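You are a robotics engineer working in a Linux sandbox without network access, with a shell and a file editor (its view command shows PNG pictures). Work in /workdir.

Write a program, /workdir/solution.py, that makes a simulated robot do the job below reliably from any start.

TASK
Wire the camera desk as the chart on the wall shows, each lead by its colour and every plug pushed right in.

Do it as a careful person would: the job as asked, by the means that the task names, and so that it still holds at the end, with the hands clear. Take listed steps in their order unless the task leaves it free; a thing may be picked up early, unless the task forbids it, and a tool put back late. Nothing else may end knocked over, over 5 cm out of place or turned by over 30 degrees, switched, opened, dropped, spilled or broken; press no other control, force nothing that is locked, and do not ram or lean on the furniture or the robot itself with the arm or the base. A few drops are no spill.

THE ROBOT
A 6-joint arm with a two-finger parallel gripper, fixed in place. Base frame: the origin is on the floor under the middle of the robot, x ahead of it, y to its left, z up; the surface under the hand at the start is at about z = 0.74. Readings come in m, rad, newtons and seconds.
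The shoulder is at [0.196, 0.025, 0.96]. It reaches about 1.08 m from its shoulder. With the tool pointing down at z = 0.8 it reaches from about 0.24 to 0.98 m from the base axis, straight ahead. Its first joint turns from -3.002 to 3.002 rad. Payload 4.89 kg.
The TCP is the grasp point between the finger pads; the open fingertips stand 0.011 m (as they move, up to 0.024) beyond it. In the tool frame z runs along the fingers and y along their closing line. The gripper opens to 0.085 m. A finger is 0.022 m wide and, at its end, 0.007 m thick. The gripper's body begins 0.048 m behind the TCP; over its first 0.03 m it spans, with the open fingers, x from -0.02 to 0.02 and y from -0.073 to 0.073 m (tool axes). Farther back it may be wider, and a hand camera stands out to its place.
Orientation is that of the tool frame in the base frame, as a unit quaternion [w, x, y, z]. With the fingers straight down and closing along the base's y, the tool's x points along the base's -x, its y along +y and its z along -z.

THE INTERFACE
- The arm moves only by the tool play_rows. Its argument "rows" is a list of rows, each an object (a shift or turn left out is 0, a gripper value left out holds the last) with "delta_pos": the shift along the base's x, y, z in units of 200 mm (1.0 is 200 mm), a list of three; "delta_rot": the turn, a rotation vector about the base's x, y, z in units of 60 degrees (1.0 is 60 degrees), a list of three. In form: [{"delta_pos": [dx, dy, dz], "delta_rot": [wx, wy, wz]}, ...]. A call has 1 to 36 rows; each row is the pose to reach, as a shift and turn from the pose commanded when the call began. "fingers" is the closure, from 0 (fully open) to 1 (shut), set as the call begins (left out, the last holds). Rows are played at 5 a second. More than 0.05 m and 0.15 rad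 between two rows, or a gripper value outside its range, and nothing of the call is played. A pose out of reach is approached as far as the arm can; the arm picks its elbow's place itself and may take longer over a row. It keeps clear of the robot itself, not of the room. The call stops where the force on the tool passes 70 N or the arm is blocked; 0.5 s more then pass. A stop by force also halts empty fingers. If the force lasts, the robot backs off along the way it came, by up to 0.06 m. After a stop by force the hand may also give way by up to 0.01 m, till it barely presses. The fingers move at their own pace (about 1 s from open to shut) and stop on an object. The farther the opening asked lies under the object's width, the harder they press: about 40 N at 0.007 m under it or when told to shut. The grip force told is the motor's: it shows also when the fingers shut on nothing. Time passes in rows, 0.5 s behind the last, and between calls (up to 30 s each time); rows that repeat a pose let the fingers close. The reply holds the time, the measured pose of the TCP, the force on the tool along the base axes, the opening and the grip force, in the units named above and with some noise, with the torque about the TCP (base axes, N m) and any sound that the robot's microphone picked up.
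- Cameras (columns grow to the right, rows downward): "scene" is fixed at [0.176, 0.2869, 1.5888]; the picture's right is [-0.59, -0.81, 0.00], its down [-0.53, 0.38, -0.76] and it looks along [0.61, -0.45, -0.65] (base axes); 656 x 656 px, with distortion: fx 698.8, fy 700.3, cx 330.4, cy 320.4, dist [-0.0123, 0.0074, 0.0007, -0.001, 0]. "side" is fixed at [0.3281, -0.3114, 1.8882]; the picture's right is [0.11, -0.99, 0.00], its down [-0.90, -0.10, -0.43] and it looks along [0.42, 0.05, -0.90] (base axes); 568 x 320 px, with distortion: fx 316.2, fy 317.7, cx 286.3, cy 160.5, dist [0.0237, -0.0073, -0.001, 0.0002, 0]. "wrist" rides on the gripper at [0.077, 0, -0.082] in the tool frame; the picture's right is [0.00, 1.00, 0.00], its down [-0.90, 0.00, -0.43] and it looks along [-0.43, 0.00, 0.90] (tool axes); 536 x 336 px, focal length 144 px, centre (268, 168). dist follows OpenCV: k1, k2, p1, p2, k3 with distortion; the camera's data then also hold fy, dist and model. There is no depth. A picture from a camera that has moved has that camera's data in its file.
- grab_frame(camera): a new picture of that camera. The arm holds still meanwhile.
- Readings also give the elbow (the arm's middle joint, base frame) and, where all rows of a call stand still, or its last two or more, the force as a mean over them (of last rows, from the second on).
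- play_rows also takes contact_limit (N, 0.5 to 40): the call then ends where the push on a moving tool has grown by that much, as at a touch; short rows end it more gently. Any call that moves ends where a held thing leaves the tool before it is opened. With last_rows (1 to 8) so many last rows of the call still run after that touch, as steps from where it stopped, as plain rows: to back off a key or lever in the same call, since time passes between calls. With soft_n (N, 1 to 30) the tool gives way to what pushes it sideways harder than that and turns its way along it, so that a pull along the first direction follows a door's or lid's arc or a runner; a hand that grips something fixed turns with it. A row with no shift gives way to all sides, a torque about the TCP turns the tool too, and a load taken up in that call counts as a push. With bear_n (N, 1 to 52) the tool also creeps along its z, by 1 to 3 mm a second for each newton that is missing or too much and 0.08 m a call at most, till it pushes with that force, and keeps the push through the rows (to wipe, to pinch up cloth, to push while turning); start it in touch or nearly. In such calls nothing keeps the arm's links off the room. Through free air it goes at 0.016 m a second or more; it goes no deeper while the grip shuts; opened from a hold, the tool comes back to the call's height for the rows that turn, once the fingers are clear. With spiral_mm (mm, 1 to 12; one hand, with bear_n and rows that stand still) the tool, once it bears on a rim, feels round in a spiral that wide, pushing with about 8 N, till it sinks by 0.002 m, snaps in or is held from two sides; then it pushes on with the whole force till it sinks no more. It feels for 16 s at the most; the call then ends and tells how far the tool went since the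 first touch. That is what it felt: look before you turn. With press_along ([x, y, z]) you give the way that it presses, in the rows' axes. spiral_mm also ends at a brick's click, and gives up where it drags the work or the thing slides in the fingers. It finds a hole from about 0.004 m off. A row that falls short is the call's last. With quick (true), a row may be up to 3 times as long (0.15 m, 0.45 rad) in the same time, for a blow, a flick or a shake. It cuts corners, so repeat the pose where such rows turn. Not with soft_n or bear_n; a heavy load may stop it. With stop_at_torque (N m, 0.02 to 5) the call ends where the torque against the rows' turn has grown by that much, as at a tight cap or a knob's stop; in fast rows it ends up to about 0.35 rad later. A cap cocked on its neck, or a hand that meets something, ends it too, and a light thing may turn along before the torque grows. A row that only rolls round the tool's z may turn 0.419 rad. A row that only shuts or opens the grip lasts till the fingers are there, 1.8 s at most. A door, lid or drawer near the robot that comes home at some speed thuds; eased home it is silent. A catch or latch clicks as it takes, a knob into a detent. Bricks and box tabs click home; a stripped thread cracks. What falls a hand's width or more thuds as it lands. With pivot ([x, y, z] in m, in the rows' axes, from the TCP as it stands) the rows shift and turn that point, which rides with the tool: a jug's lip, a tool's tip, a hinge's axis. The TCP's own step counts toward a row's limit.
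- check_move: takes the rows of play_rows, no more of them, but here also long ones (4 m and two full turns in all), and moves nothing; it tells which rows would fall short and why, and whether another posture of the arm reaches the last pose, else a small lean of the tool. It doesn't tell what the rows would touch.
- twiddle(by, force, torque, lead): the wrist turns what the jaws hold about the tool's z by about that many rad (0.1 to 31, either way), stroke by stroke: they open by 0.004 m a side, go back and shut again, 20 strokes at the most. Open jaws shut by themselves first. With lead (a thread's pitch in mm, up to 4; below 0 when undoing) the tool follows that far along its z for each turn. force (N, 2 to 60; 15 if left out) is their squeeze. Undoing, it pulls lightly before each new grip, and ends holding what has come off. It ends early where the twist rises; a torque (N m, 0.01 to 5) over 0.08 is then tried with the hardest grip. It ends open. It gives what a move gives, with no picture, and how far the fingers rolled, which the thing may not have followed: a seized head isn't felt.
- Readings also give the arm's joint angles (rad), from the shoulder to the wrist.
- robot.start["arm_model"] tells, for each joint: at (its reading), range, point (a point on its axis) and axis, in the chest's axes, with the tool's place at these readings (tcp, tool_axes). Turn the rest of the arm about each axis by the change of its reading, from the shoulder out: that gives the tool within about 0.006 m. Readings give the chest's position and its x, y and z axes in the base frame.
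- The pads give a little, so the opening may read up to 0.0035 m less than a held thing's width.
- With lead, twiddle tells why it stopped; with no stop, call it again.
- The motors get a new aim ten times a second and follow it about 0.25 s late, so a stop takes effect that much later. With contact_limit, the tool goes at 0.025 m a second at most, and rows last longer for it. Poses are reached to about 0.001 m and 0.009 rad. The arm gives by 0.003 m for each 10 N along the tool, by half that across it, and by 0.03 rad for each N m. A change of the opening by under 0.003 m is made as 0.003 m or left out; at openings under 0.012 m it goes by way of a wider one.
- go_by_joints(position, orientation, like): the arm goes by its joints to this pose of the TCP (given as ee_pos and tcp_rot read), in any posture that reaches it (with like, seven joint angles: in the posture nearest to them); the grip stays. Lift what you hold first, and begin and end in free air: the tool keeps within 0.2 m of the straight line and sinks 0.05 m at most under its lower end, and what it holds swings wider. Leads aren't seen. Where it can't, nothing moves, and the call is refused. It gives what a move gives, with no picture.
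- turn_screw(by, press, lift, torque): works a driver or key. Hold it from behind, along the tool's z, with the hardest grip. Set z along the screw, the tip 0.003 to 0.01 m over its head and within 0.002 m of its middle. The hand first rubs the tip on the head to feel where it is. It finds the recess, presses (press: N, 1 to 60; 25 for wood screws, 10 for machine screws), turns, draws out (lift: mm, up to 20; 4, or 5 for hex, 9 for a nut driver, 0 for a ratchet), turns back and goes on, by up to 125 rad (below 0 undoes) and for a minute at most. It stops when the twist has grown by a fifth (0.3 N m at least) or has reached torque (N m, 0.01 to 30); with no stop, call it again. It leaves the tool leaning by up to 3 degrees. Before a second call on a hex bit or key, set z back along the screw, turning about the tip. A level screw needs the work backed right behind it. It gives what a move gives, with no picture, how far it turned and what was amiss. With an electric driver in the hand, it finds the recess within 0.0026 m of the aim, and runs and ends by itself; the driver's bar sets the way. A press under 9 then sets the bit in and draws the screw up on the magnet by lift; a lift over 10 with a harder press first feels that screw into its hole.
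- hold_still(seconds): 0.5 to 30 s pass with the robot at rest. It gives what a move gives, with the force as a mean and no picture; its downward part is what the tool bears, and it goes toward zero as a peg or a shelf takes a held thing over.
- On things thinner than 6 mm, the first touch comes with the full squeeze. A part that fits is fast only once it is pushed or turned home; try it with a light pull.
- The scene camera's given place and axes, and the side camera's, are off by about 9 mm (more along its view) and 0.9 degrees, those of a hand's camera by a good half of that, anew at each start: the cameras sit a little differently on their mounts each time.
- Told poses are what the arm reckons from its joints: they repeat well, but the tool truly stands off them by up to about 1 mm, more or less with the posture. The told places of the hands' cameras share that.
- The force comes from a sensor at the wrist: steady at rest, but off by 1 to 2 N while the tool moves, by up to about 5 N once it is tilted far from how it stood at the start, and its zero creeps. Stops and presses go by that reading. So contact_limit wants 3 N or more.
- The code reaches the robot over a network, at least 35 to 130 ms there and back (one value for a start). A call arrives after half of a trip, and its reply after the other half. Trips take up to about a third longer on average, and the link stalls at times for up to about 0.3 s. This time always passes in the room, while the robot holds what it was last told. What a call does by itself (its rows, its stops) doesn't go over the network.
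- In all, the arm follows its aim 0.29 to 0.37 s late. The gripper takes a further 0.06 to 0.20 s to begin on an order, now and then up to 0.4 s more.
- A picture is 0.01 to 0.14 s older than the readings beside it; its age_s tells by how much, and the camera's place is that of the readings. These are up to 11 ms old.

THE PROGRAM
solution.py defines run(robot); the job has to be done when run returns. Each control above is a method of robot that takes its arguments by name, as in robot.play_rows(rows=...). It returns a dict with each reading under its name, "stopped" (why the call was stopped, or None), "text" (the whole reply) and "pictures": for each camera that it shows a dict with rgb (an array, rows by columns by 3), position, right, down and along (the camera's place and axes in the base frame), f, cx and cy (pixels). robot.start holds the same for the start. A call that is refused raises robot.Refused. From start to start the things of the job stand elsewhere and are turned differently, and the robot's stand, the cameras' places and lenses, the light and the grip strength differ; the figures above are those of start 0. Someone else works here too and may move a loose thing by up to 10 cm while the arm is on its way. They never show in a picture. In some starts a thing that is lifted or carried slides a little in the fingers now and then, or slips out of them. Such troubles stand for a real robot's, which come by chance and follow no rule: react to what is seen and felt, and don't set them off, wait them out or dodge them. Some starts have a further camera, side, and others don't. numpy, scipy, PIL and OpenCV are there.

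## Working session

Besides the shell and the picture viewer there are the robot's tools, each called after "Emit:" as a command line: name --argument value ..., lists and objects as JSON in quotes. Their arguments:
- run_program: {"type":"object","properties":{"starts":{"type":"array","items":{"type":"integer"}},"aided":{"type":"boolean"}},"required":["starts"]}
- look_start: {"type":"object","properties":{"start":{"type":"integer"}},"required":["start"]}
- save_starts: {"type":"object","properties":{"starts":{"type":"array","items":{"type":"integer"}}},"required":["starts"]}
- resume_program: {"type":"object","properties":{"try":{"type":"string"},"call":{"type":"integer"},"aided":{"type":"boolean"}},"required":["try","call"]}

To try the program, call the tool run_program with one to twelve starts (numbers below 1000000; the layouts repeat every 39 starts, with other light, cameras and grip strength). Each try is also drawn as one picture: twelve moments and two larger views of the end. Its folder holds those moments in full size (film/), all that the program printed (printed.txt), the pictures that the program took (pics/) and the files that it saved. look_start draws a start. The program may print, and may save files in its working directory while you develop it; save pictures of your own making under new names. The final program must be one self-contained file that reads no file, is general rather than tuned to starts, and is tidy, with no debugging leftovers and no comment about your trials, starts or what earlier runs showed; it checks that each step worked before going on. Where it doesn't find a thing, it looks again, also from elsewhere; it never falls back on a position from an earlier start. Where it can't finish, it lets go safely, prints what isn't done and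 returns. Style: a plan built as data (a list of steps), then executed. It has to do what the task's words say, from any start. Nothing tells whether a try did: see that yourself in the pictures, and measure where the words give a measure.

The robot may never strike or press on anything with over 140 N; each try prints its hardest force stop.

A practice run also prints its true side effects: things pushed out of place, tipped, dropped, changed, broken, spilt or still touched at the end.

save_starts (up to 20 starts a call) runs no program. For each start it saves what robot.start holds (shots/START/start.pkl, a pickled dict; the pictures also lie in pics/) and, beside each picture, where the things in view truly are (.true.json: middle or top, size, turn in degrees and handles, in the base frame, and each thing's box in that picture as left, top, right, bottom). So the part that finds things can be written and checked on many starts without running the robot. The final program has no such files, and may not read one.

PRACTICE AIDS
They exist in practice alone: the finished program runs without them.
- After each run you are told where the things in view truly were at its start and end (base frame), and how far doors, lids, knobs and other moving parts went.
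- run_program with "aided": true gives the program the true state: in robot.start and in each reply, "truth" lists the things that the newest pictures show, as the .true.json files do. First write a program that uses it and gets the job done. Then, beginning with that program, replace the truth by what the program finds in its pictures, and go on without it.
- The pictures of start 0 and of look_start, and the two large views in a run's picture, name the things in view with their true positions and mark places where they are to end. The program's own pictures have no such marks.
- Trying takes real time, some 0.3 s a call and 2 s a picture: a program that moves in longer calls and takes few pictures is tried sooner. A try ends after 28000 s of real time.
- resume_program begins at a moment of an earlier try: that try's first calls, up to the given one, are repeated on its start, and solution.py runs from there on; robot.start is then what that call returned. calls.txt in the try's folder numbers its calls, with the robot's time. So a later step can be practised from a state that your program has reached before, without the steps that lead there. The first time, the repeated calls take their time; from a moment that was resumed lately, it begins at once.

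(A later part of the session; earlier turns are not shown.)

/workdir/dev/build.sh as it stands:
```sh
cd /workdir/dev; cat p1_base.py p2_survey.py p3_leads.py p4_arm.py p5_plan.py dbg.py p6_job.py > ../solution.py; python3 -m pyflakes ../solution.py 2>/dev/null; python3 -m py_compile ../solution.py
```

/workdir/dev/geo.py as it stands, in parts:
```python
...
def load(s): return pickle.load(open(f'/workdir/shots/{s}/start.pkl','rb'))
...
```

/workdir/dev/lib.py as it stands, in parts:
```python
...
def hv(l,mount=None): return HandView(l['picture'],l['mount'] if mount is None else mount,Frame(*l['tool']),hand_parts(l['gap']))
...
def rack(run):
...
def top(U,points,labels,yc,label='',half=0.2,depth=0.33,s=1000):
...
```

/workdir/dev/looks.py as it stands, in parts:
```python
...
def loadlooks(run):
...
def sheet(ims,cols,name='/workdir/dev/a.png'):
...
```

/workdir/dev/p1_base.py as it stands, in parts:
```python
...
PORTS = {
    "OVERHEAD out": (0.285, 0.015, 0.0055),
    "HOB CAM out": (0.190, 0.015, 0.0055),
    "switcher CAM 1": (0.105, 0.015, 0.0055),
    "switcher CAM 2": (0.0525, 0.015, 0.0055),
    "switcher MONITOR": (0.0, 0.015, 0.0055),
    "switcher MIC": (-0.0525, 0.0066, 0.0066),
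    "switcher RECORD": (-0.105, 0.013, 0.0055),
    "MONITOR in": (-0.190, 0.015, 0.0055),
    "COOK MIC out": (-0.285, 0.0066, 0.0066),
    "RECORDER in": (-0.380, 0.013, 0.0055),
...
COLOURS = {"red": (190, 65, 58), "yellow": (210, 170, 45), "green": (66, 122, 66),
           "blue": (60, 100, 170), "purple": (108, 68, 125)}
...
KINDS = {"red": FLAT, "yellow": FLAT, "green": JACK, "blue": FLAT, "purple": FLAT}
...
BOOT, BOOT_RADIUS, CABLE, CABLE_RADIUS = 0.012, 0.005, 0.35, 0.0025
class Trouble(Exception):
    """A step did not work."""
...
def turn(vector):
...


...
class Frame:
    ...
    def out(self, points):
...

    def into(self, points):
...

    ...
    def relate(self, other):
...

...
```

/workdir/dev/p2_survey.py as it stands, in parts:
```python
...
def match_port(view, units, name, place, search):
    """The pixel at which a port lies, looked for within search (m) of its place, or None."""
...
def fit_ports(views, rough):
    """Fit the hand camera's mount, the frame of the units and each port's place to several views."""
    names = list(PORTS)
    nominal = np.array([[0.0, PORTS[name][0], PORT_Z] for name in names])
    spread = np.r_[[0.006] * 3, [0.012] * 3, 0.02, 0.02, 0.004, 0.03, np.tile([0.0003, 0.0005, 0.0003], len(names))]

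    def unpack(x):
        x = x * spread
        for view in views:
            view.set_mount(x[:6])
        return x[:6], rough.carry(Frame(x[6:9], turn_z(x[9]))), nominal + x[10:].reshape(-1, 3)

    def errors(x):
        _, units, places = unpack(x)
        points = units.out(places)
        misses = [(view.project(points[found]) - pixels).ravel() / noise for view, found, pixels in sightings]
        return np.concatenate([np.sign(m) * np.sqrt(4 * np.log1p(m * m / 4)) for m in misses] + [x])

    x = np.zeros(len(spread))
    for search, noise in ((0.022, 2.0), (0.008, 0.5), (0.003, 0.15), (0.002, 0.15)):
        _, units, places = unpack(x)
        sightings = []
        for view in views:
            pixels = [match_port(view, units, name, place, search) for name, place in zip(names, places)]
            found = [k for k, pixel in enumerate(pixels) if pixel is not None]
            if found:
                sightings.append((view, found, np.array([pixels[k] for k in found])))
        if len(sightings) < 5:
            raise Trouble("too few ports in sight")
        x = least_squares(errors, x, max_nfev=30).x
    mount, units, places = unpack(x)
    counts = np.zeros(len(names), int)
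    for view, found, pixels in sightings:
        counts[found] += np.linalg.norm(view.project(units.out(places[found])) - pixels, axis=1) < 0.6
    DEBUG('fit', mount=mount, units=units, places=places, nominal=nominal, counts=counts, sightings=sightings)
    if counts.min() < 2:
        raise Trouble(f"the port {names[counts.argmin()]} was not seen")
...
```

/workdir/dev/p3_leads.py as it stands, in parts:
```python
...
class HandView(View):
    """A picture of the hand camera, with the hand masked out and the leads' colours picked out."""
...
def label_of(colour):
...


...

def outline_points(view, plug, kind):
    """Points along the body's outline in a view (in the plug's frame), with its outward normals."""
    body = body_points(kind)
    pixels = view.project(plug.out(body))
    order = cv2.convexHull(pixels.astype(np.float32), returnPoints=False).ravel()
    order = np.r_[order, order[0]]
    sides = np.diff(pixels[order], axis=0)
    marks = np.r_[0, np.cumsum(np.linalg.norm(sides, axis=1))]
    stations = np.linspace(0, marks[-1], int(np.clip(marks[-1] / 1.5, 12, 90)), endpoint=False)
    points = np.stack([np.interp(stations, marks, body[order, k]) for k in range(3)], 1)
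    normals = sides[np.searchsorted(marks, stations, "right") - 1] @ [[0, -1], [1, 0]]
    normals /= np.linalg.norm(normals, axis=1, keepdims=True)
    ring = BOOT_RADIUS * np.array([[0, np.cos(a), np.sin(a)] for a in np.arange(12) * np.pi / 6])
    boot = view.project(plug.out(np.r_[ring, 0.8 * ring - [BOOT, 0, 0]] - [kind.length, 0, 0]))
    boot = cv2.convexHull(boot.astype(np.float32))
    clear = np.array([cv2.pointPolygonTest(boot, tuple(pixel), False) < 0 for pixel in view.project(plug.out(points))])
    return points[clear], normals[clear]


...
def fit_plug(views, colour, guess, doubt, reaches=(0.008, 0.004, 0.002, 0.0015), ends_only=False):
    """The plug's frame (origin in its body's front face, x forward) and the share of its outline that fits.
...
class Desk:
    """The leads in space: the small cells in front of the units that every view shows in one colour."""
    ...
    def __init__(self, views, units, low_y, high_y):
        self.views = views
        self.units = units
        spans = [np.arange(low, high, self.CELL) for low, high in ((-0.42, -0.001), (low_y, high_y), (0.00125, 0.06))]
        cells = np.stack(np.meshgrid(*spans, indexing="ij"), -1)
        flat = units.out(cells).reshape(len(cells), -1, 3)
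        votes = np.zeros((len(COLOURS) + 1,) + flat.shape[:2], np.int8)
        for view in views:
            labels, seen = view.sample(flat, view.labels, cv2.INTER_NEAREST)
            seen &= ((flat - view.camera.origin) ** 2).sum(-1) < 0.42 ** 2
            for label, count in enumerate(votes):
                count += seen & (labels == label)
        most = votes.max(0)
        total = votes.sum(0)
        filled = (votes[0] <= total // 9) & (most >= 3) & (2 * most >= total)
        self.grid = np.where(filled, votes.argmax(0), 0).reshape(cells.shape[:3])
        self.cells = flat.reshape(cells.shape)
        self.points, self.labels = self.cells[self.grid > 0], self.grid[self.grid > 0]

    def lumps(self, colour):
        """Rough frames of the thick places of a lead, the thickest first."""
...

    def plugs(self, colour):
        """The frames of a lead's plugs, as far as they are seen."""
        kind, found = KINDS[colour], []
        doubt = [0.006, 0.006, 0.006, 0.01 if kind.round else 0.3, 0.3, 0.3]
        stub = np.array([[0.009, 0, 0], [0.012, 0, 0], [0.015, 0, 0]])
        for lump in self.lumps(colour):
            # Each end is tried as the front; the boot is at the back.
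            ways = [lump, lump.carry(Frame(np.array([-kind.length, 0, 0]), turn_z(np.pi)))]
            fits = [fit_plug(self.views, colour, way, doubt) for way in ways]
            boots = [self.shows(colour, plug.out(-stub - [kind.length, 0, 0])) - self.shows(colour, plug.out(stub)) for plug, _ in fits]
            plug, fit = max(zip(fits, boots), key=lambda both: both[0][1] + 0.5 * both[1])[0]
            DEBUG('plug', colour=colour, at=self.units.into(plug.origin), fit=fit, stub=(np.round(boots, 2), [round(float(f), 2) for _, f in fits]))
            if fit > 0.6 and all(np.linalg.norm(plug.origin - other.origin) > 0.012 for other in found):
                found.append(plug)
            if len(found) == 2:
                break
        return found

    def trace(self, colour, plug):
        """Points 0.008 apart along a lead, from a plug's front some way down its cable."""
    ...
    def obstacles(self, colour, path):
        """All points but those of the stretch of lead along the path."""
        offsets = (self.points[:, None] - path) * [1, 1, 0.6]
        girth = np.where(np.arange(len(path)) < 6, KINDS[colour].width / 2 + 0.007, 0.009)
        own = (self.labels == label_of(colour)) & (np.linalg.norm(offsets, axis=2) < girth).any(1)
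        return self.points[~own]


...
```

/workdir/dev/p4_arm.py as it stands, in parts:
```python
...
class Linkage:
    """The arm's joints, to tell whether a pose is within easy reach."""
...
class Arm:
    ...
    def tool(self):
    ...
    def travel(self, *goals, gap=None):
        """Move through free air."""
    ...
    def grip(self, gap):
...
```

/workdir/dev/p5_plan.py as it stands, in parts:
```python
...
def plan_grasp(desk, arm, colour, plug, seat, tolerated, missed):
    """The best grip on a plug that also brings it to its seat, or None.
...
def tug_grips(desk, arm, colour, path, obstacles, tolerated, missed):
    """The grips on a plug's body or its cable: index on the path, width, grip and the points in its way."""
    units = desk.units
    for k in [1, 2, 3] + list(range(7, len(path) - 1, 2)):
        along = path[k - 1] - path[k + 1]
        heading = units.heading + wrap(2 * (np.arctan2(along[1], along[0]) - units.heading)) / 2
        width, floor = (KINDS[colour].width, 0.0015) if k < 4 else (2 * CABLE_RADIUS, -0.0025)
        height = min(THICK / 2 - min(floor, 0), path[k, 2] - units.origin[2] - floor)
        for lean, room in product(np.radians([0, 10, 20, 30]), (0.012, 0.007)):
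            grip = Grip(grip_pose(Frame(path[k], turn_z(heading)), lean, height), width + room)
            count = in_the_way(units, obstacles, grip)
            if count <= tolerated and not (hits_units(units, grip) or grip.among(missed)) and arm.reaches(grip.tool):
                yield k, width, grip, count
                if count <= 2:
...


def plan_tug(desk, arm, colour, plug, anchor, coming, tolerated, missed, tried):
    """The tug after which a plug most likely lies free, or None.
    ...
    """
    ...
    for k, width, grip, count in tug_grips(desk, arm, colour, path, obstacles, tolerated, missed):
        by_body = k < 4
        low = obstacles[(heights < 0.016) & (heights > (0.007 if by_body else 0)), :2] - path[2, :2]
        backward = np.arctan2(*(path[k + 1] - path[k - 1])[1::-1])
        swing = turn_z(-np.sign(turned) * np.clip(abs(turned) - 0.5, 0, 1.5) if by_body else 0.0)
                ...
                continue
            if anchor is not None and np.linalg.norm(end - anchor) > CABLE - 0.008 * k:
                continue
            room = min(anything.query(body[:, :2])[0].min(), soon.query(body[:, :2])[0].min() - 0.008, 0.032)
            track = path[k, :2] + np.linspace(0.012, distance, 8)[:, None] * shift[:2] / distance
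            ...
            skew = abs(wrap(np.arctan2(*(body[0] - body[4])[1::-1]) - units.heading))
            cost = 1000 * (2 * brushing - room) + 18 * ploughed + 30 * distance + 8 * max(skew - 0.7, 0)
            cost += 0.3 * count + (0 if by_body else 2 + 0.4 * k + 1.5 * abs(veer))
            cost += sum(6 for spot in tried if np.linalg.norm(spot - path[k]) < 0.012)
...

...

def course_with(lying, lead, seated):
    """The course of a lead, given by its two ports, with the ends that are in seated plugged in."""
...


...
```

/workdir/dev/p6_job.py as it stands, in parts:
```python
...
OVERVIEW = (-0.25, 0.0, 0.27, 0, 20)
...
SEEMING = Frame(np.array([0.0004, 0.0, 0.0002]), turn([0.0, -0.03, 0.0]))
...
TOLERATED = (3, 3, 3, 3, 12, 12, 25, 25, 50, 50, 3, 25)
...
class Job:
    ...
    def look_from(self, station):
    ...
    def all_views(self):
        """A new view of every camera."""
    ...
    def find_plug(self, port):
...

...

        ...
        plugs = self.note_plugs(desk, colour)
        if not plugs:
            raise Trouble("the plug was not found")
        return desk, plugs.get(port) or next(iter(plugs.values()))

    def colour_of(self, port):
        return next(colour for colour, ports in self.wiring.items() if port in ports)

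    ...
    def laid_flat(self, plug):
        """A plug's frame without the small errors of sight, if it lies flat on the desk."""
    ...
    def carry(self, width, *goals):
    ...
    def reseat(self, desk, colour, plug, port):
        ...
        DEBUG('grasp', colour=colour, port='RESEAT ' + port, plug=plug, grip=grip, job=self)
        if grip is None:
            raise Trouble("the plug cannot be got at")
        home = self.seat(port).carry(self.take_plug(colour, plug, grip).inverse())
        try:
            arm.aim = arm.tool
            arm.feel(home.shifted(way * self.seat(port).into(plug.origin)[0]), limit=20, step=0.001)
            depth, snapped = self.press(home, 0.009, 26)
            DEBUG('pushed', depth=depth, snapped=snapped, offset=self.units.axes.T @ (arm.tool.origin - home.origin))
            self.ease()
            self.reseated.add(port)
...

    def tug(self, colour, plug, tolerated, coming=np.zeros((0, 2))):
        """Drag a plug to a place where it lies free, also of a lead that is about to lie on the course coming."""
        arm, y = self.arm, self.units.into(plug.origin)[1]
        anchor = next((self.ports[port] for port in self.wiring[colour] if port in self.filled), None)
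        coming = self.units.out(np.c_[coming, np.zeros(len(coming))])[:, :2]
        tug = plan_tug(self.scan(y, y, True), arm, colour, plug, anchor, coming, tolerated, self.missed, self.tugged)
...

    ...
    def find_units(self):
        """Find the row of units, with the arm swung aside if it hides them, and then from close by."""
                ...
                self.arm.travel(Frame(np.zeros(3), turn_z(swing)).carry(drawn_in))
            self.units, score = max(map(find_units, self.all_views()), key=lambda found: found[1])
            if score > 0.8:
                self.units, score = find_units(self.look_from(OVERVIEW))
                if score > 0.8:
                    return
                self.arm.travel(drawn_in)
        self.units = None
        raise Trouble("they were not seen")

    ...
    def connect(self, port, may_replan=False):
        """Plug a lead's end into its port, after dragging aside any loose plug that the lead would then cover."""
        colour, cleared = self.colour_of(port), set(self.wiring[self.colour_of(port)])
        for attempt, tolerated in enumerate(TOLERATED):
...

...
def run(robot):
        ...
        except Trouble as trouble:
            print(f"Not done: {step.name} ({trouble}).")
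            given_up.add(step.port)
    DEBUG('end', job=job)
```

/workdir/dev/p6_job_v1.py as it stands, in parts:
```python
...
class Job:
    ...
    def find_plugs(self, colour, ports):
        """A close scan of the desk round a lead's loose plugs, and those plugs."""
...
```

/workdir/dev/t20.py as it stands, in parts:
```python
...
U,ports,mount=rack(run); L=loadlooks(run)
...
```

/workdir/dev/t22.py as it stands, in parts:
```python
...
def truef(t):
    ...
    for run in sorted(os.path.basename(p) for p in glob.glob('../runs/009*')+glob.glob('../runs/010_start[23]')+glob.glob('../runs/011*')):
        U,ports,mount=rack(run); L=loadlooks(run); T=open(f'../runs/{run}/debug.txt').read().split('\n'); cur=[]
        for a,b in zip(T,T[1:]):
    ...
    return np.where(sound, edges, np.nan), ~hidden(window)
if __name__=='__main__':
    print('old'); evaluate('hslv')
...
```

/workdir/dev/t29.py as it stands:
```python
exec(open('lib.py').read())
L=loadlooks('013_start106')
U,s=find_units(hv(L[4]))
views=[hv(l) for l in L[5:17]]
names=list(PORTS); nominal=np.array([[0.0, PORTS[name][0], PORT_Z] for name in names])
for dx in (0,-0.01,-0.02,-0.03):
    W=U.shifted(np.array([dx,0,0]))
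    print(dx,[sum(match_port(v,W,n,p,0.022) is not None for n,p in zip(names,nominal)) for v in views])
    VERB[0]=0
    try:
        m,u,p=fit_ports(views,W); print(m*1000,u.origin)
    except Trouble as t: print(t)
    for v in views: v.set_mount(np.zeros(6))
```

View /workdir/dev/a.png

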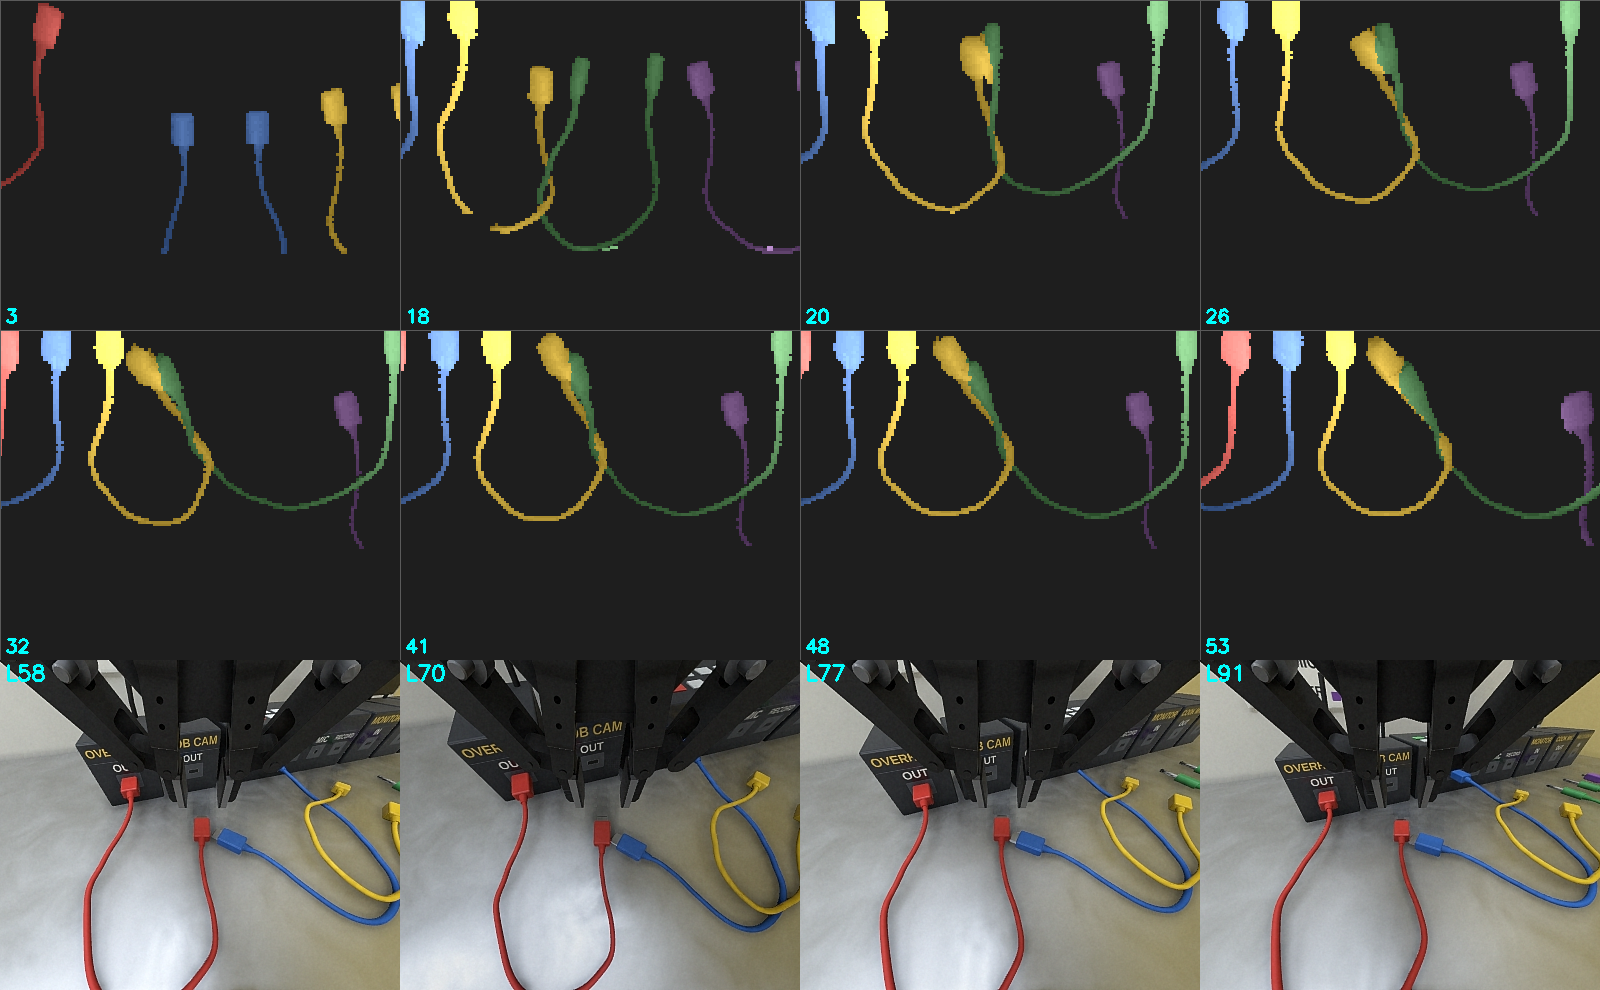

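```bash
cd /workdir/dev; cp p5_plan.py p5_old.py; python3 - <<'EOF'
def rep(a,b,n=1):
    global s
    assert s.count(a)==n,(a,s.count(a))
    s=s.replace(a,b)
# ---- survey
s=open('p2_survey.py').read()
rep("spread = np.r_[[0.006] * 3, [0.012] * 3,","spread = np.r_[0.006, 0.006, 0.009, [0.012] * 3,")
rep('''    x = np.zeros(len(spread))
    for search, noise in ((0.022, 2.0), (0.008, 0.5), (0.003, 0.15), (0.002, 0.15)):
        _, units, places = unpack(x)
        sightings = []
        for view in views:
            pixels = [match_port(view, units, name, place, search) for name, place in zip(names, places)]
            found = [k for k, pixel in enumerate(pixels) if pixel is not None]
            if found:
                sightings.append((view, found, np.array([pixels[k] for k in found])))
        if len(sightings) < 5:
''','''    def sighted(x, search):
        _, units, places = unpack(x)
        for view in views:
            pixels = [match_port(view, units, name, place, search) for name, place in zip(names, places)]
            found = [k for k, pixel in enumerate(pixels) if pixel is not None]
            if found:
                yield view, found, np.array([pixels[k] for k in found])

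    # The rough frame is least sure in depth, so several depths are tried first.
    guesses = [np.eye(len(spread))[6] * depth / spread[6] for depth in (0.0, -0.015, 0.015, -0.03, 0.03)]
    x = max(guesses, key=lambda guess: sum(len(found) for _, found, _ in sighted(guess, 0.022)))
    for search, noise in ((0.022, 2.0), (0.008, 0.5), (0.003, 0.15), (0.002, 0.15)):
        sightings = list(sighted(x, search))
        if len(sightings) < 5:
''')
open('p2_survey.py','w').write(s)
# ---- noses
s=open('p3_leads.py').read()
rep('''        self.points, self.labels = self.cells[self.grid > 0], self.grid[self.grid > 0]
''','''        self.points, self.labels = self.cells[self.grid > 0], self.grid[self.grid > 0]
        self.plugs = cache(self.find_plugs)
''')
rep("    def plugs(self, colour):","    def find_plugs(self, colour):")
rep('''        """All points but those of the stretch of lead along the path."""
''','''        """All points but those of the stretch of lead along the path, with the bare noses of the plugs near it."""
''')
rep('''        return self.points[~own]
''','''        near = np.linalg.norm(self.points - path[2], axis=1) < 0.08
        noses = [plug.out(nose_points(KINDS[other])) for other in COLOURS if (near & ~own & (self.labels == label_of(other))).sum() > 30
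                 for plug in self.plugs(other) if np.linalg.norm(plug.origin - path[0]) > 0.006]
        return np.concatenate([self.points[~own]] + noses)
''')
rep('''def outline_points(''','''def nose_points(kind):
    """Points all through the plug's metal nose, in the plug's frame."""
    across = (-0.002, 0.0, 0.002) if kind.round else np.arange(-0.006, 0.007, 0.002)
    return np.array(list(product(np.arange(kind.nose, 0, -0.0025), across, (-0.001, 0.001))))


def outline_points(''')
open('p3_leads.py','w').write(s)
# ---- tugs
s=open('p5_plan.py').read()
rep('''    for k in [1, 2, 3] + list(range(7, len(path) - 1, 2)):
        along = path[k - 1] - path[k + 1]
''','''    for k in list(range(5)) + list(range(7, len(path) - 1, 2)):
        along = path[max(k - 1, 0)] - path[k + 1]
''')
rep("if k < 4 else (2 * CABLE_RADIUS","if k < 5 else (2 * CABLE_RADIUS")
rep("by_body = k < 4","by_body = k < 5")
rep("(path[k + 1] - path[k - 1])[1::-1]","(path[k + 1] - path[max(k - 1, 0)])[1::-1]")
rep('''            if anchor is not None and np.linalg.norm(end - anchor) > CABLE - 0.008 * k:
                continue
''','''            if anchor is not None and np.linalg.norm(end - anchor) > CABLE + 0.02 - 0.008 * k:
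                continue
            # A cable is stiff enough to push its plug, so it is only ever pulled away from that.
            if not by_body and shift @ (path[k] - path[2]) < 0.35 * distance * np.linalg.norm(path[k] - path[2]):
                continue
''')
rep("cost += 0.3 * count + (0 if by_body else","cost += 0.3 * count + (1.5 * abs(k - 2) if by_body else")
open('p5_plan.py','w').write(s)
# ---- job
s=open('p6_job.py').read()
rep('''            self.units, score = max(map(find_units, self.all_views()), key=lambda found: found[1])
            if score > 0.8:
                self.units, score = find_units(self.look_from(OVERVIEW))
                if score > 0.8:
                    return
                self.arm.travel(drawn_in)
''','''            self.units, score = max(map(find_units, self.all_views()), key=lambda found: found[1])
            if score > 0.8:
                units, score = find_units(self.look_from(OVERVIEW))
                if score > 0.65 and np.linalg.norm(units.origin - self.units.origin) < 0.1:
                    self.units = units
                    return
                self.arm.travel(drawn_in)
''')
rep('''                if grip is None:
                    self.tug(colour, plug, tolerated)
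                elif covered:
                    cleared.add(covered[0])
                    self.tug(self.colour_of(covered[0]), self.laid_flat(self.units.carry(self.lying[covered[0]])), TOLERATED[0], course)
''','''                if grip is None:
                    # The plug itself and the loose plugs that lie against it are tugged by turns.
                    blockers = [other for other in orders if other == port or lie_together(self.lying[other], self.lying[port])]
                    tugs.append(min(blockers, key=lambda other: (tugs.count(other), other != port)))
                    self.tug(tugs[-1], tolerated)
                elif covered:
                    cleared.add(covered[0])
                    self.tug(covered[0], TOLERATED[0], course)
''')
rep("colour, cleared = self.colour_of(port), set(self.wiring[self.colour_of(port)])","colour, tugs = self.colour_of(port), []\n        cleared = set(self.wiring[colour])")
rep('''    def tug(self, colour, plug, tolerated, coming=np.zeros((0, 2))):
        """Drag a plug to a place where it lies free, also of a lead that is about to lie on the course coming."""
        arm, y = self.arm, self.units.into(plug.origin)[1]
        anchor = next((self.ports[port] for port in self.wiring[colour] if port in self.filled), None)
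''','''    def tug(self, port, tolerated, coming=np.zeros((0, 2))):
        """Drag a port's plug to where it lies free, also of a lead that is about to lie on the course coming."""
        arm, colour, y = self.arm, self.colour_of(port), self.lying[port].origin[1]
        plug = self.laid_flat(self.units.carry(self.lying[port]))
        anchor = next((self.ports[end] for end in self.wiring[colour] if end in self.filled), None)
''')
rep('''        if not plugs:
            raise Trouble("the plug was not found")
        return desk, plugs.get(port) or next(iter(plugs.values()))
''','''        if not plugs:
            raise Trouble("the plug was not found")
        plug = plugs.get(port) or next(iter(plugs.values()))
        self.lying[port] = self.units.relate(plug)
        return desk, plug
''')
rep('''            print(f"Not done: {step.name} ({trouble}).")
            given_up.add(step.port)
''','''            print(f"{'Left for later' if step.port else 'Not done'}: {step.name} ({trouble}).")
            given_up.add(step.port)
''')
open('p6_job.py','w').write(s)
s=open('p5_plan.py').read()
rep('''def course_with(''','''def lie_together(plug, other):
    """Whether two plugs lie too close for a finger to go between them."""
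    spine = [[0.008 - 0.008 * k, 0, 0] for k in range(7)]
    return np.linalg.norm(plug.out(spine)[:, None] - other.out(spine), axis=2).min() < 0.03


def course_with(''')
open('p5_plan.py','w').write(s)
EOF
bash build.sh; cat t20.py
```

```text
exec(open('lib.py').read())
import re
# replay a blocked situation offline: run, look range, colour
run,last,n,colour=sys.argv[1],int(sys.argv[2]),int(sys.argv[3]),sys.argv[4]
U,ports,mount=rack(run); L=loadlooks(run)
from geo import load
class A: pass
arm=A(); arm.reaches=Linkage(load(int(run.split('start')[1])%39)).reaches
views=[hv(L[i]) for i in range(last-n+1,last+1) if L[i]['gap']>0.08]
ys=[U.into(v.camera.origin)[1] for v in views]
desk=Desk(views,U,min(ys),max(ys)); yc=np.mean(ys)
im=top(U,desk.points,desk.labels,yc)
px=lambda p:(int((yc+0.2-U.into(p)[1])*1000),int(-U.into(p)[0]*1000))
for plug in desk.plugs(colour):
    if plug.origin[2]>0.77: continue
    for p in desk.trace(colour,plug): cv2.circle(im,px(p),1,(255,255,255),-1)
    t=time.time(); tug=plan_tug(desk,arm,colour,plug,None,np.zeros((0,2)),3,[],[]); print(time.time()-t,tug and (U.into(tug.spot),tug.width))
    if tug: cv2.arrowedLine(im,px(tug.spot),px(tug.spot+tug.end.tool.origin-tug.grip.tool.origin),(255,0,255),1)
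cv2.imwrite(sys.argv[5],im)
```

```bash
cd /workdir/dev; cat > t30.py <<'EOF'
exec(open('lib.py').read())
import re
from geo import load
class A: pass
def replay(run,deskno,colours,anchors,tol=3):
    U,ports,mount=rack(run); L=loadlooks(run)
    T=open(f'../runs/{run}/debug.txt').read()
    n,last=map(int,re.search(rf'desk {deskno} (\d+) views, look (\d+)',T).groups())
    arm=A(); arm.reaches=Linkage(load(int(run.split('start')[1])%39)).reaches
    idx=[]; i=last
    while L[i]['gap']>0.08 and len(idx)<20: idx.append(i); i-=1
    views=[hv(L[i]) for i in idx]
    ys=[U.into(v.camera.origin)[1] for v in views]
    desk=Desk(views,U,min(ys),max(ys)); yc=np.mean(ys)
    im=top(U,desk.points,desk.labels,yc,f'{run[9:]} {deskno}')
    px=lambda p:(int((yc+0.2-U.into(p)[1])*1000),int(-U.into(p)[0]*1000))
    for colour,anchor in zip(colours,anchors):
        for plug in desk.plugs(colour):
            if plug.origin[2]>0.77: continue
            for p in desk.trace(colour,plug): cv2.circle(im,px(p),1,(255,255,255),-1)
            t=time.time(); tug=plan_tug(desk,arm,colour,plug,ports.get(anchor),np.zeros((0,2)),tol,[],[])
            g=plan_grasp(desk,arm,colour,plug,Frame(ports['switcher MONITOR'],U.axes),tol,[])
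            print(deskno,colour,round(time.time()-t,1),tug and (U.into(tug.spot),tug.width),'grasp',g and g.opening)
            if tug: cv2.arrowedLine(im,px(tug.spot),px(tug.spot+tug.end.tool.origin-tug.grip.tool.origin),(255,0,255) if colour==colours[0] else (255,255,0),2)
    return im
if __name__=='__main__':
    ims=[replay('013_start110',d,['yellow','green'],['switcher MONITOR','COOK MIC out']) for d in (21,27,42,54)]
    ims+=[replay('012_start51',d,['purple','green'],[None,'switcher MIC']) for d in (21,24,33)]
    ims+=[replay('013_start101',10,['red','blue'],['OVERHEAD out','switcher CAM 2'])]
    sheet(ims,4)
EOF
python3 t30.py; python3 t29.py | tail -8
```

```text
21 yellow 0.9 None grasp None
21 green 0.5 None grasp None
27 green 0.6 (array([-0.1704, -0.1395,  0.0031]), 0.005) grasp None
42 yellow 1.2 (array([-0.1509, -0.0991,  0.0095]), 0.005) grasp None
54 yellow 1.2 (array([-0.1442, -0.103 ,  0.0097]), 0.005) grasp None
54 green 0.3 (array([-0.1572, -0.1276,  0.0037]), 0.005) grasp None
21 purple 1.2 (array([-0.1318, -0.2058,  0.0064]), 0.005) grasp None
21 purple 1.1 (array([-0.096 , -0.3746,  0.0076]), 0.021) grasp 0.034
21 green 1.2 (array([-0.1575, -0.2095,  0.0064]), 0.005) grasp None
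24 purple 0.7 (array([-0.0909, -0.2507,  0.0093]), 0.005) grasp None
24 purple 0.7 (array([-0.073 , -0.3787,  0.0072]), 0.021) grasp 0.034
24 green 1.2 (array([-0.1575, -0.2044,  0.0054]), 0.005) grasp None
33 purple 0.2 (array([-0.2053, -0.3041,  0.009 ]), 0.021) grasp 0.034
10 red 0.6 (array([-0.0921,  0.2051,  0.0074]), 0.021) grasp 0.034
10 blue 0.8 (array([-0.1103,  0.0722,  0.0071]), 0.021) grasp 0.034
10 blue 0.3 (array([-0.1503,  0.1358,  0.007 ]), 0.021) grasp 0.034
0 [0, 0, 0, 0, 0, 0, 0, 0, 0, 0, 0, 0]
[ 0.5193 -0.4824 14.6847  7.4799  3.2462 -0.8695] [ 0.7916 -0.1699  0.7404]
-0.01 [0, 0, 0, 1, 0, 0, 0, 2, 0, 0, 1, 1]
[ 0.519  -0.483  14.684   7.474   3.2462 -0.8694] [ 0.7916 -0.1699  0.7404]
-0.02 [3, 0, 4, 2, 7, 8, 7, 3, 0, 6, 4, 3]
[ 0.5188 -0.4839 14.6838  7.4722  3.2464 -0.8688] [ 0.7916 -0.1699  0.7404]
-0.03 [3, 0, 4, 2, 7, 8, 7, 3, 0, 6, 4, 3]
[ 0.5192 -0.4854 14.6837  7.4666  3.2457 -0.8698] [ 0.7916 -0.1699  0.7404]
```

View /workdir/dev/a.png

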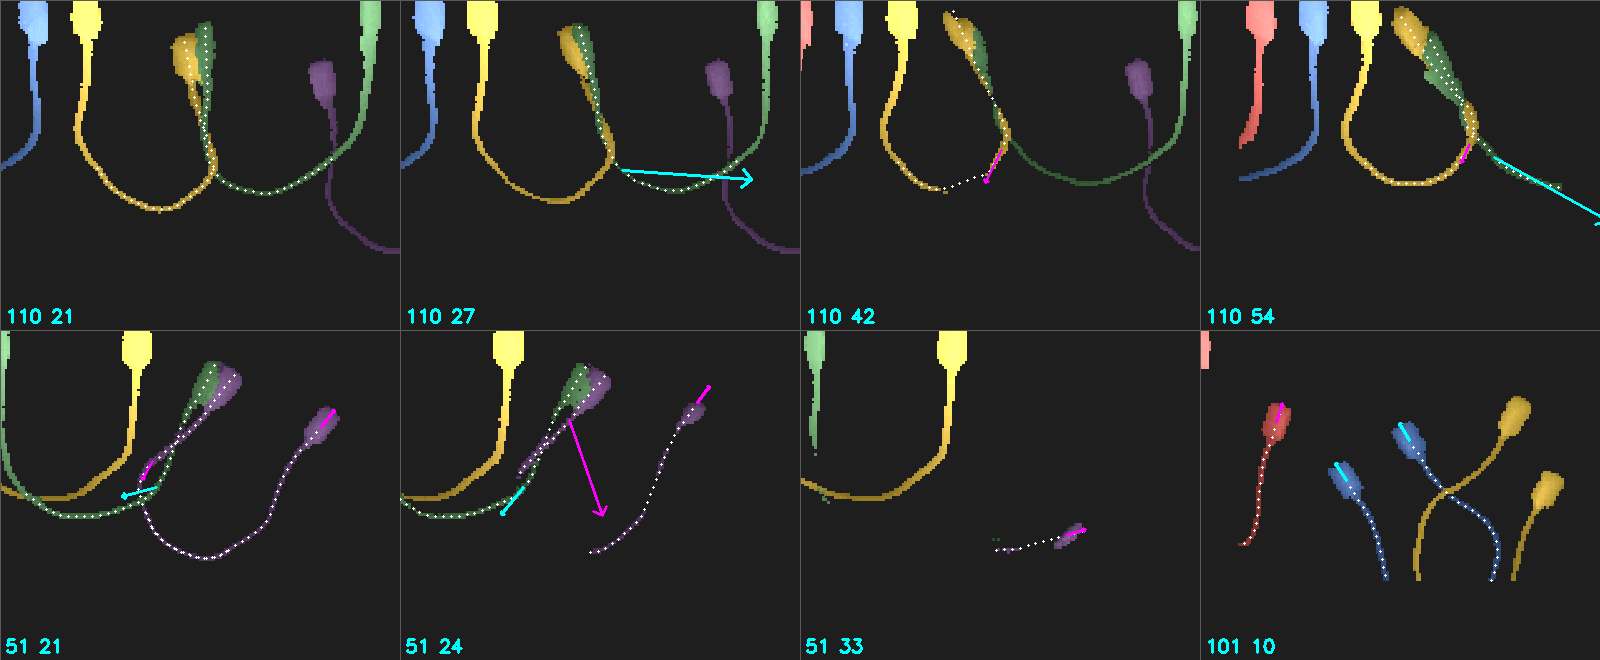

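```bash
cd /workdir/dev; python3 - <<'EOF'
def rep(a,b,n=1):
    global s
    assert s.count(a)==n,(a,s.count(a))
    s=s.replace(a,b)
s=open('p5_plan.py').read()
rep("if not by_body and shift @ (path[k] - path[2]) < 0.35 * distance * np.linalg.norm(path[k] - path[2]):",
    "if not by_body and np.linalg.norm(end - path[2]) < np.linalg.norm(path[k] - path[2]) + 0.012:")
rep('''            cost = 1000 * (2 * brushing - room) + 18 * ploughed + 30 * distance + 8 * max(skew - 0.7, 0)
''','''            cost = 1000 * (2 * brushing - room) + 18 * ploughed + 8 * max(skew - 0.7, 0)
            # A short tug is best if it frees the plug; if none does, a long one at least changes how things lie.
            cost += 30 * distance if room > 0.018 else 20 - 150 * np.linalg.norm(travel)
''')
open('p5_plan.py','w').write(s)
EOF
bash build.sh; python3 t30.py; cat > t31.py <<'EOF'
src=open('t22.py').read().split("if not os.path")[0]
exec(src)
def alltrue(ls,c):
    return [truef(t) for l in ls for t in l['truth'] if t['name']==c+' plug']
cases=[]
for run in sorted(os.path.basename(p) for p in glob.glob('../runs/01[123]*')):
    if '106' in run: continue
    L=loadlooks(run); T=open(f'../runs/{run}/debug.txt').read().split('\n'); cur=[]
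    for a,b in zip(T,T[1:]):
        if b.startswith('GRASP'): cur=[]; col=b.split()[1]
        if 'hand seen' in b:
            cur.append(L[int(a.split()[1])])
            if len(cur)==2: cases.append((run,col,cur))
pickle.dump(cases,open('hand.pkl','wb')); print(len(cases))
EOF
python3 t31.py
```

```text
21 yellow 1.0 (array([-0.1864, -0.1158,  0.0109]), 0.005) grasp None
21 green 0.6 (array([-0.1904, -0.159 ,  0.0035]), 0.005) grasp None
27 green 0.7 (array([-0.1704, -0.1395,  0.0031]), 0.005) grasp None
42 yellow 1.3 (array([-0.1509, -0.0991,  0.0095]), 0.005) grasp None
54 yellow 1.5 (array([-0.1442, -0.103 ,  0.0097]), 0.005) grasp None
54 green 0.4 (array([-0.1572, -0.1276,  0.0037]), 0.005) grasp None
21 purple 1.2 (array([-0.1318, -0.2058,  0.0064]), 0.005) grasp None
21 purple 1.0 (array([-0.096 , -0.3746,  0.0076]), 0.021) grasp 0.034
21 green 0.9 (array([-0.1436, -0.2172,  0.0042]), 0.005) grasp None
24 purple 0.7 (array([-0.0909, -0.2507,  0.0093]), 0.005) grasp None
24 purple 0.6 (array([-0.073 , -0.3787,  0.0072]), 0.021) grasp 0.034
24 green 1.3 (array([-0.1575, -0.2044,  0.0054]), 0.005) grasp None
33 purple 0.2 (array([-0.2053, -0.3041,  0.009 ]), 0.021) grasp 0.034
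10 red 0.6 (array([-0.0921,  0.2051,  0.0074]), 0.021) grasp 0.034
10 blue 0.8 (array([-0.1103,  0.0722,  0.0071]), 0.021) grasp 0.034
10 blue 0.3 (array([-0.1503,  0.1358,  0.007 ]), 0.021) grasp 0.034
272
```

View /workdir/dev/a.png

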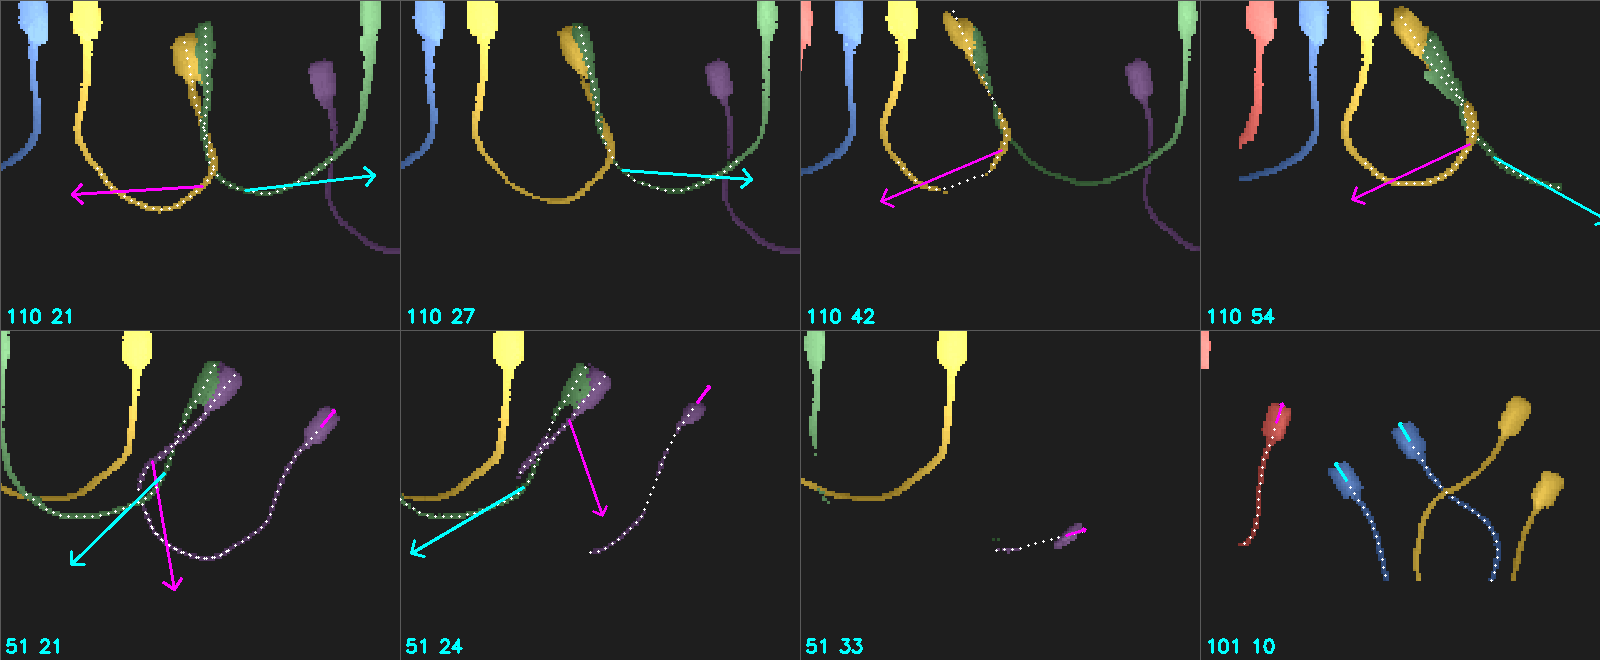

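```bash
cd /workdir/dev; cat > t32.py <<'EOF'
src=open('t22.py').read().split("if not os.path")[0]
exec(src)
cases=pickle.load(open('hand.pkl','rb'))
def infit(v,c,tool,g,d):
    s,f=fit_plug([v],c,tool.carry(g),[d,1e-4,d,1e-3,25*d,1e-3],(2*d,0.004,0.002,0.0015),ends_only=True); return tool.relate(s),f
def pivot(p,back=0.018):
    m=np.array([-back,0,0]); R=turn([0,-p,0]); return Frame(m-R@m,R)
R=[]
for run,c,ls in cases:
    tools=[Frame(*l['tool']) for l in ls]; vs=[HandView(l['picture'],l['mount'],t,[]) for l,t in zip(ls,tools)]
    try: ts=[tool.relate(min([truef(t) for t in l['truth'] if t['name']==c+' plug'],key=lambda f:np.linalg.norm(f.origin-tool.origin))) for l,tool in zip(ls,tools)]
    except ValueError: continue
    g=ts[0]; g=Frame(g.origin*[1,0,1],turn([0,-np.arctan2(g.axes[2,0],g.axes[0,0]),0]))
    first,_=infit(vs[0],c,tools[0],g,0.002)
    tr=ts[0].relate(ts[1]); n=[KINDS[c].nose,0,0]
    row=[tr.out(n)[2]*1000,np.degrees(tr.pitch)]
    for p in (0,0.17,-0.17):
        s,f=infit(vs[1],c,tools[1],first.carry(pivot(p)),0.004); r=first.carry(SEEMING).relate(s); row+=[r.out(n)[2]*1000,np.degrees(r.pitch),f]
    R.append(row)
    if abs(row[1])>3 or abs(row[3])>3.5 or max(row[7],row[10])>row[4]+0.06: print(run[4:],c,np.round(row,2).tolist())
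pickle.dump(R,open('R.pkl','wb'))
EOF
python3 t32.py
```

```text
start26 green [0.21, 0.01, 1.13, -0.09, 0.8, 1.98, 3.46, 0.88, -0.2, -3.96, 0.8]
start35 red [0.27, 0.12, -0.53, -0.29, 0.85, -1.2, 3.11, 0.92, -0.27, -2.01, 0.92]
start35 purple [0.52, 3.14, 0.76, 2.09, 0.92, 0.42, 4.99, 0.92, 1.27, -0.28, 0.89]
start6 red [1.43, 4.08, 2.51, 3.11, 0.88, 2.24, 7.08, 0.88, 2.9, -0.5, 0.85]
start6 red [0.33, -0.11, 0.84, 0.51, 0.81, 0.19, 3.73, 0.88, 1.29, -2.19, 0.85]
start6 blue [-0.81, 6.95, 1.41, 4.22, 0.88, 0.93, 7.56, 0.85, 1.78, 1.65, 0.85]
start6 blue [0.91, 1.36, 3.57, 3.8, 0.88, 3.3, 5.14, 0.88, 4.17, 1.63, 0.88]
start6 purple [0.27, 0.26, -1.65, -3.03, 0.85, -2.29, -0.06, 0.88, -0.77, -5.97, 0.92]
start48 yellow [-0.44, 0.27, 0.06, 0.21, 0.81, -0.2, 2.21, 0.88, 0.64, -2.05, 0.85]
start54 red [-0.1, -0.17, -0.23, -1.17, 0.85, -0.89, 2.3, 0.88, 0.22, -3.18, 0.92]
start55 red [2.74, 8.33, 3.74, 4.64, 0.89, 3.53, 8.96, 0.88, 4.06, 1.19, 0.89]
start61 red [0.2, -0.18, 1.83, 3.56, 0.92, 1.59, 6.22, 0.88, 2.49, 0.39, 0.92]
start64 red [0.71, 3.13, 0.95, 1.14, 0.87, -0.03, 4.27, 0.91, 1.0, -0.47, 0.92]
start101 green [0.45, 0.26, 0.79, -0.08, 0.8, 1.61, 3.33, 0.88, 0.2, -3.09, 0.79]
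start102 blue [0.41, 0.02, -0.02, -0.06, 0.84, -0.68, 3.18, 0.92, 0.53, -2.31, 0.84]
start107 yellow [-0.27, 0.05, -0.21, -0.0, 0.85, -0.76, 2.3, 0.88, 0.48, -2.59, 0.92]
start109 red [1.78, 4.01, 2.3, 2.15, 0.88, 1.65, 5.74, 0.88, 2.74, -0.06, 0.84]
start109 yellow [-1.0, 9.18, 0.06, 1.51, 0.81, -0.6, 5.04, 0.8, 0.44, -0.99, 0.8]
start109 purple [0.31, 0.04, -0.6, -0.32, 0.84, -1.05, 1.74, 0.92, 0.25, -2.98, 0.81]
start109 purple [1.93, 4.25, 0.97, 1.36, 0.88, 0.28, 4.7, 0.87, 1.22, -0.74, 0.84]
start49 blue [0.1, 0.16, -0.53, -1.47, 0.79, -0.98, 0.27, 0.8, 0.18, -3.54, 0.88]
start49 blue [-0.58, 0.04, -0.35, -1.41, 0.8, -1.01, 0.41, 0.87, 0.21, -3.13, 0.85]
start49 purple [0.2, 0.13, -0.93, -1.81, 0.84, -1.01, -0.96, 0.91, -0.69, -2.6, 0.87]
start95 blue [-0.09, 0.02, -0.54, -1.2, 0.83, -1.36, 2.48, 0.93, -0.06, -3.49, 0.92]
start95 blue [0.01, 0.18, -0.35, -0.56, 0.86, -1.0, 2.77, 0.93, 0.29, -3.09, 0.88]
start96 green [-0.37, 0.9, -1.05, -1.21, 0.8, -0.5, 1.88, 0.88, -1.72, -4.5, 0.87]
start97 blue [0.3, 0.33, -0.08, -1.14, 0.81, -0.88, 1.96, 0.83, 0.52, -3.34, 0.88]
start97 purple [0.33, -0.11, -0.6, -1.51, 0.81, -1.32, 1.58, 0.88, -0.06, -3.55, 0.84]
start98 red [0.2, 0.17, -0.22, -0.07, 0.85, -0.77, 2.39, 0.92, 0.33, -2.37, 0.92]
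```

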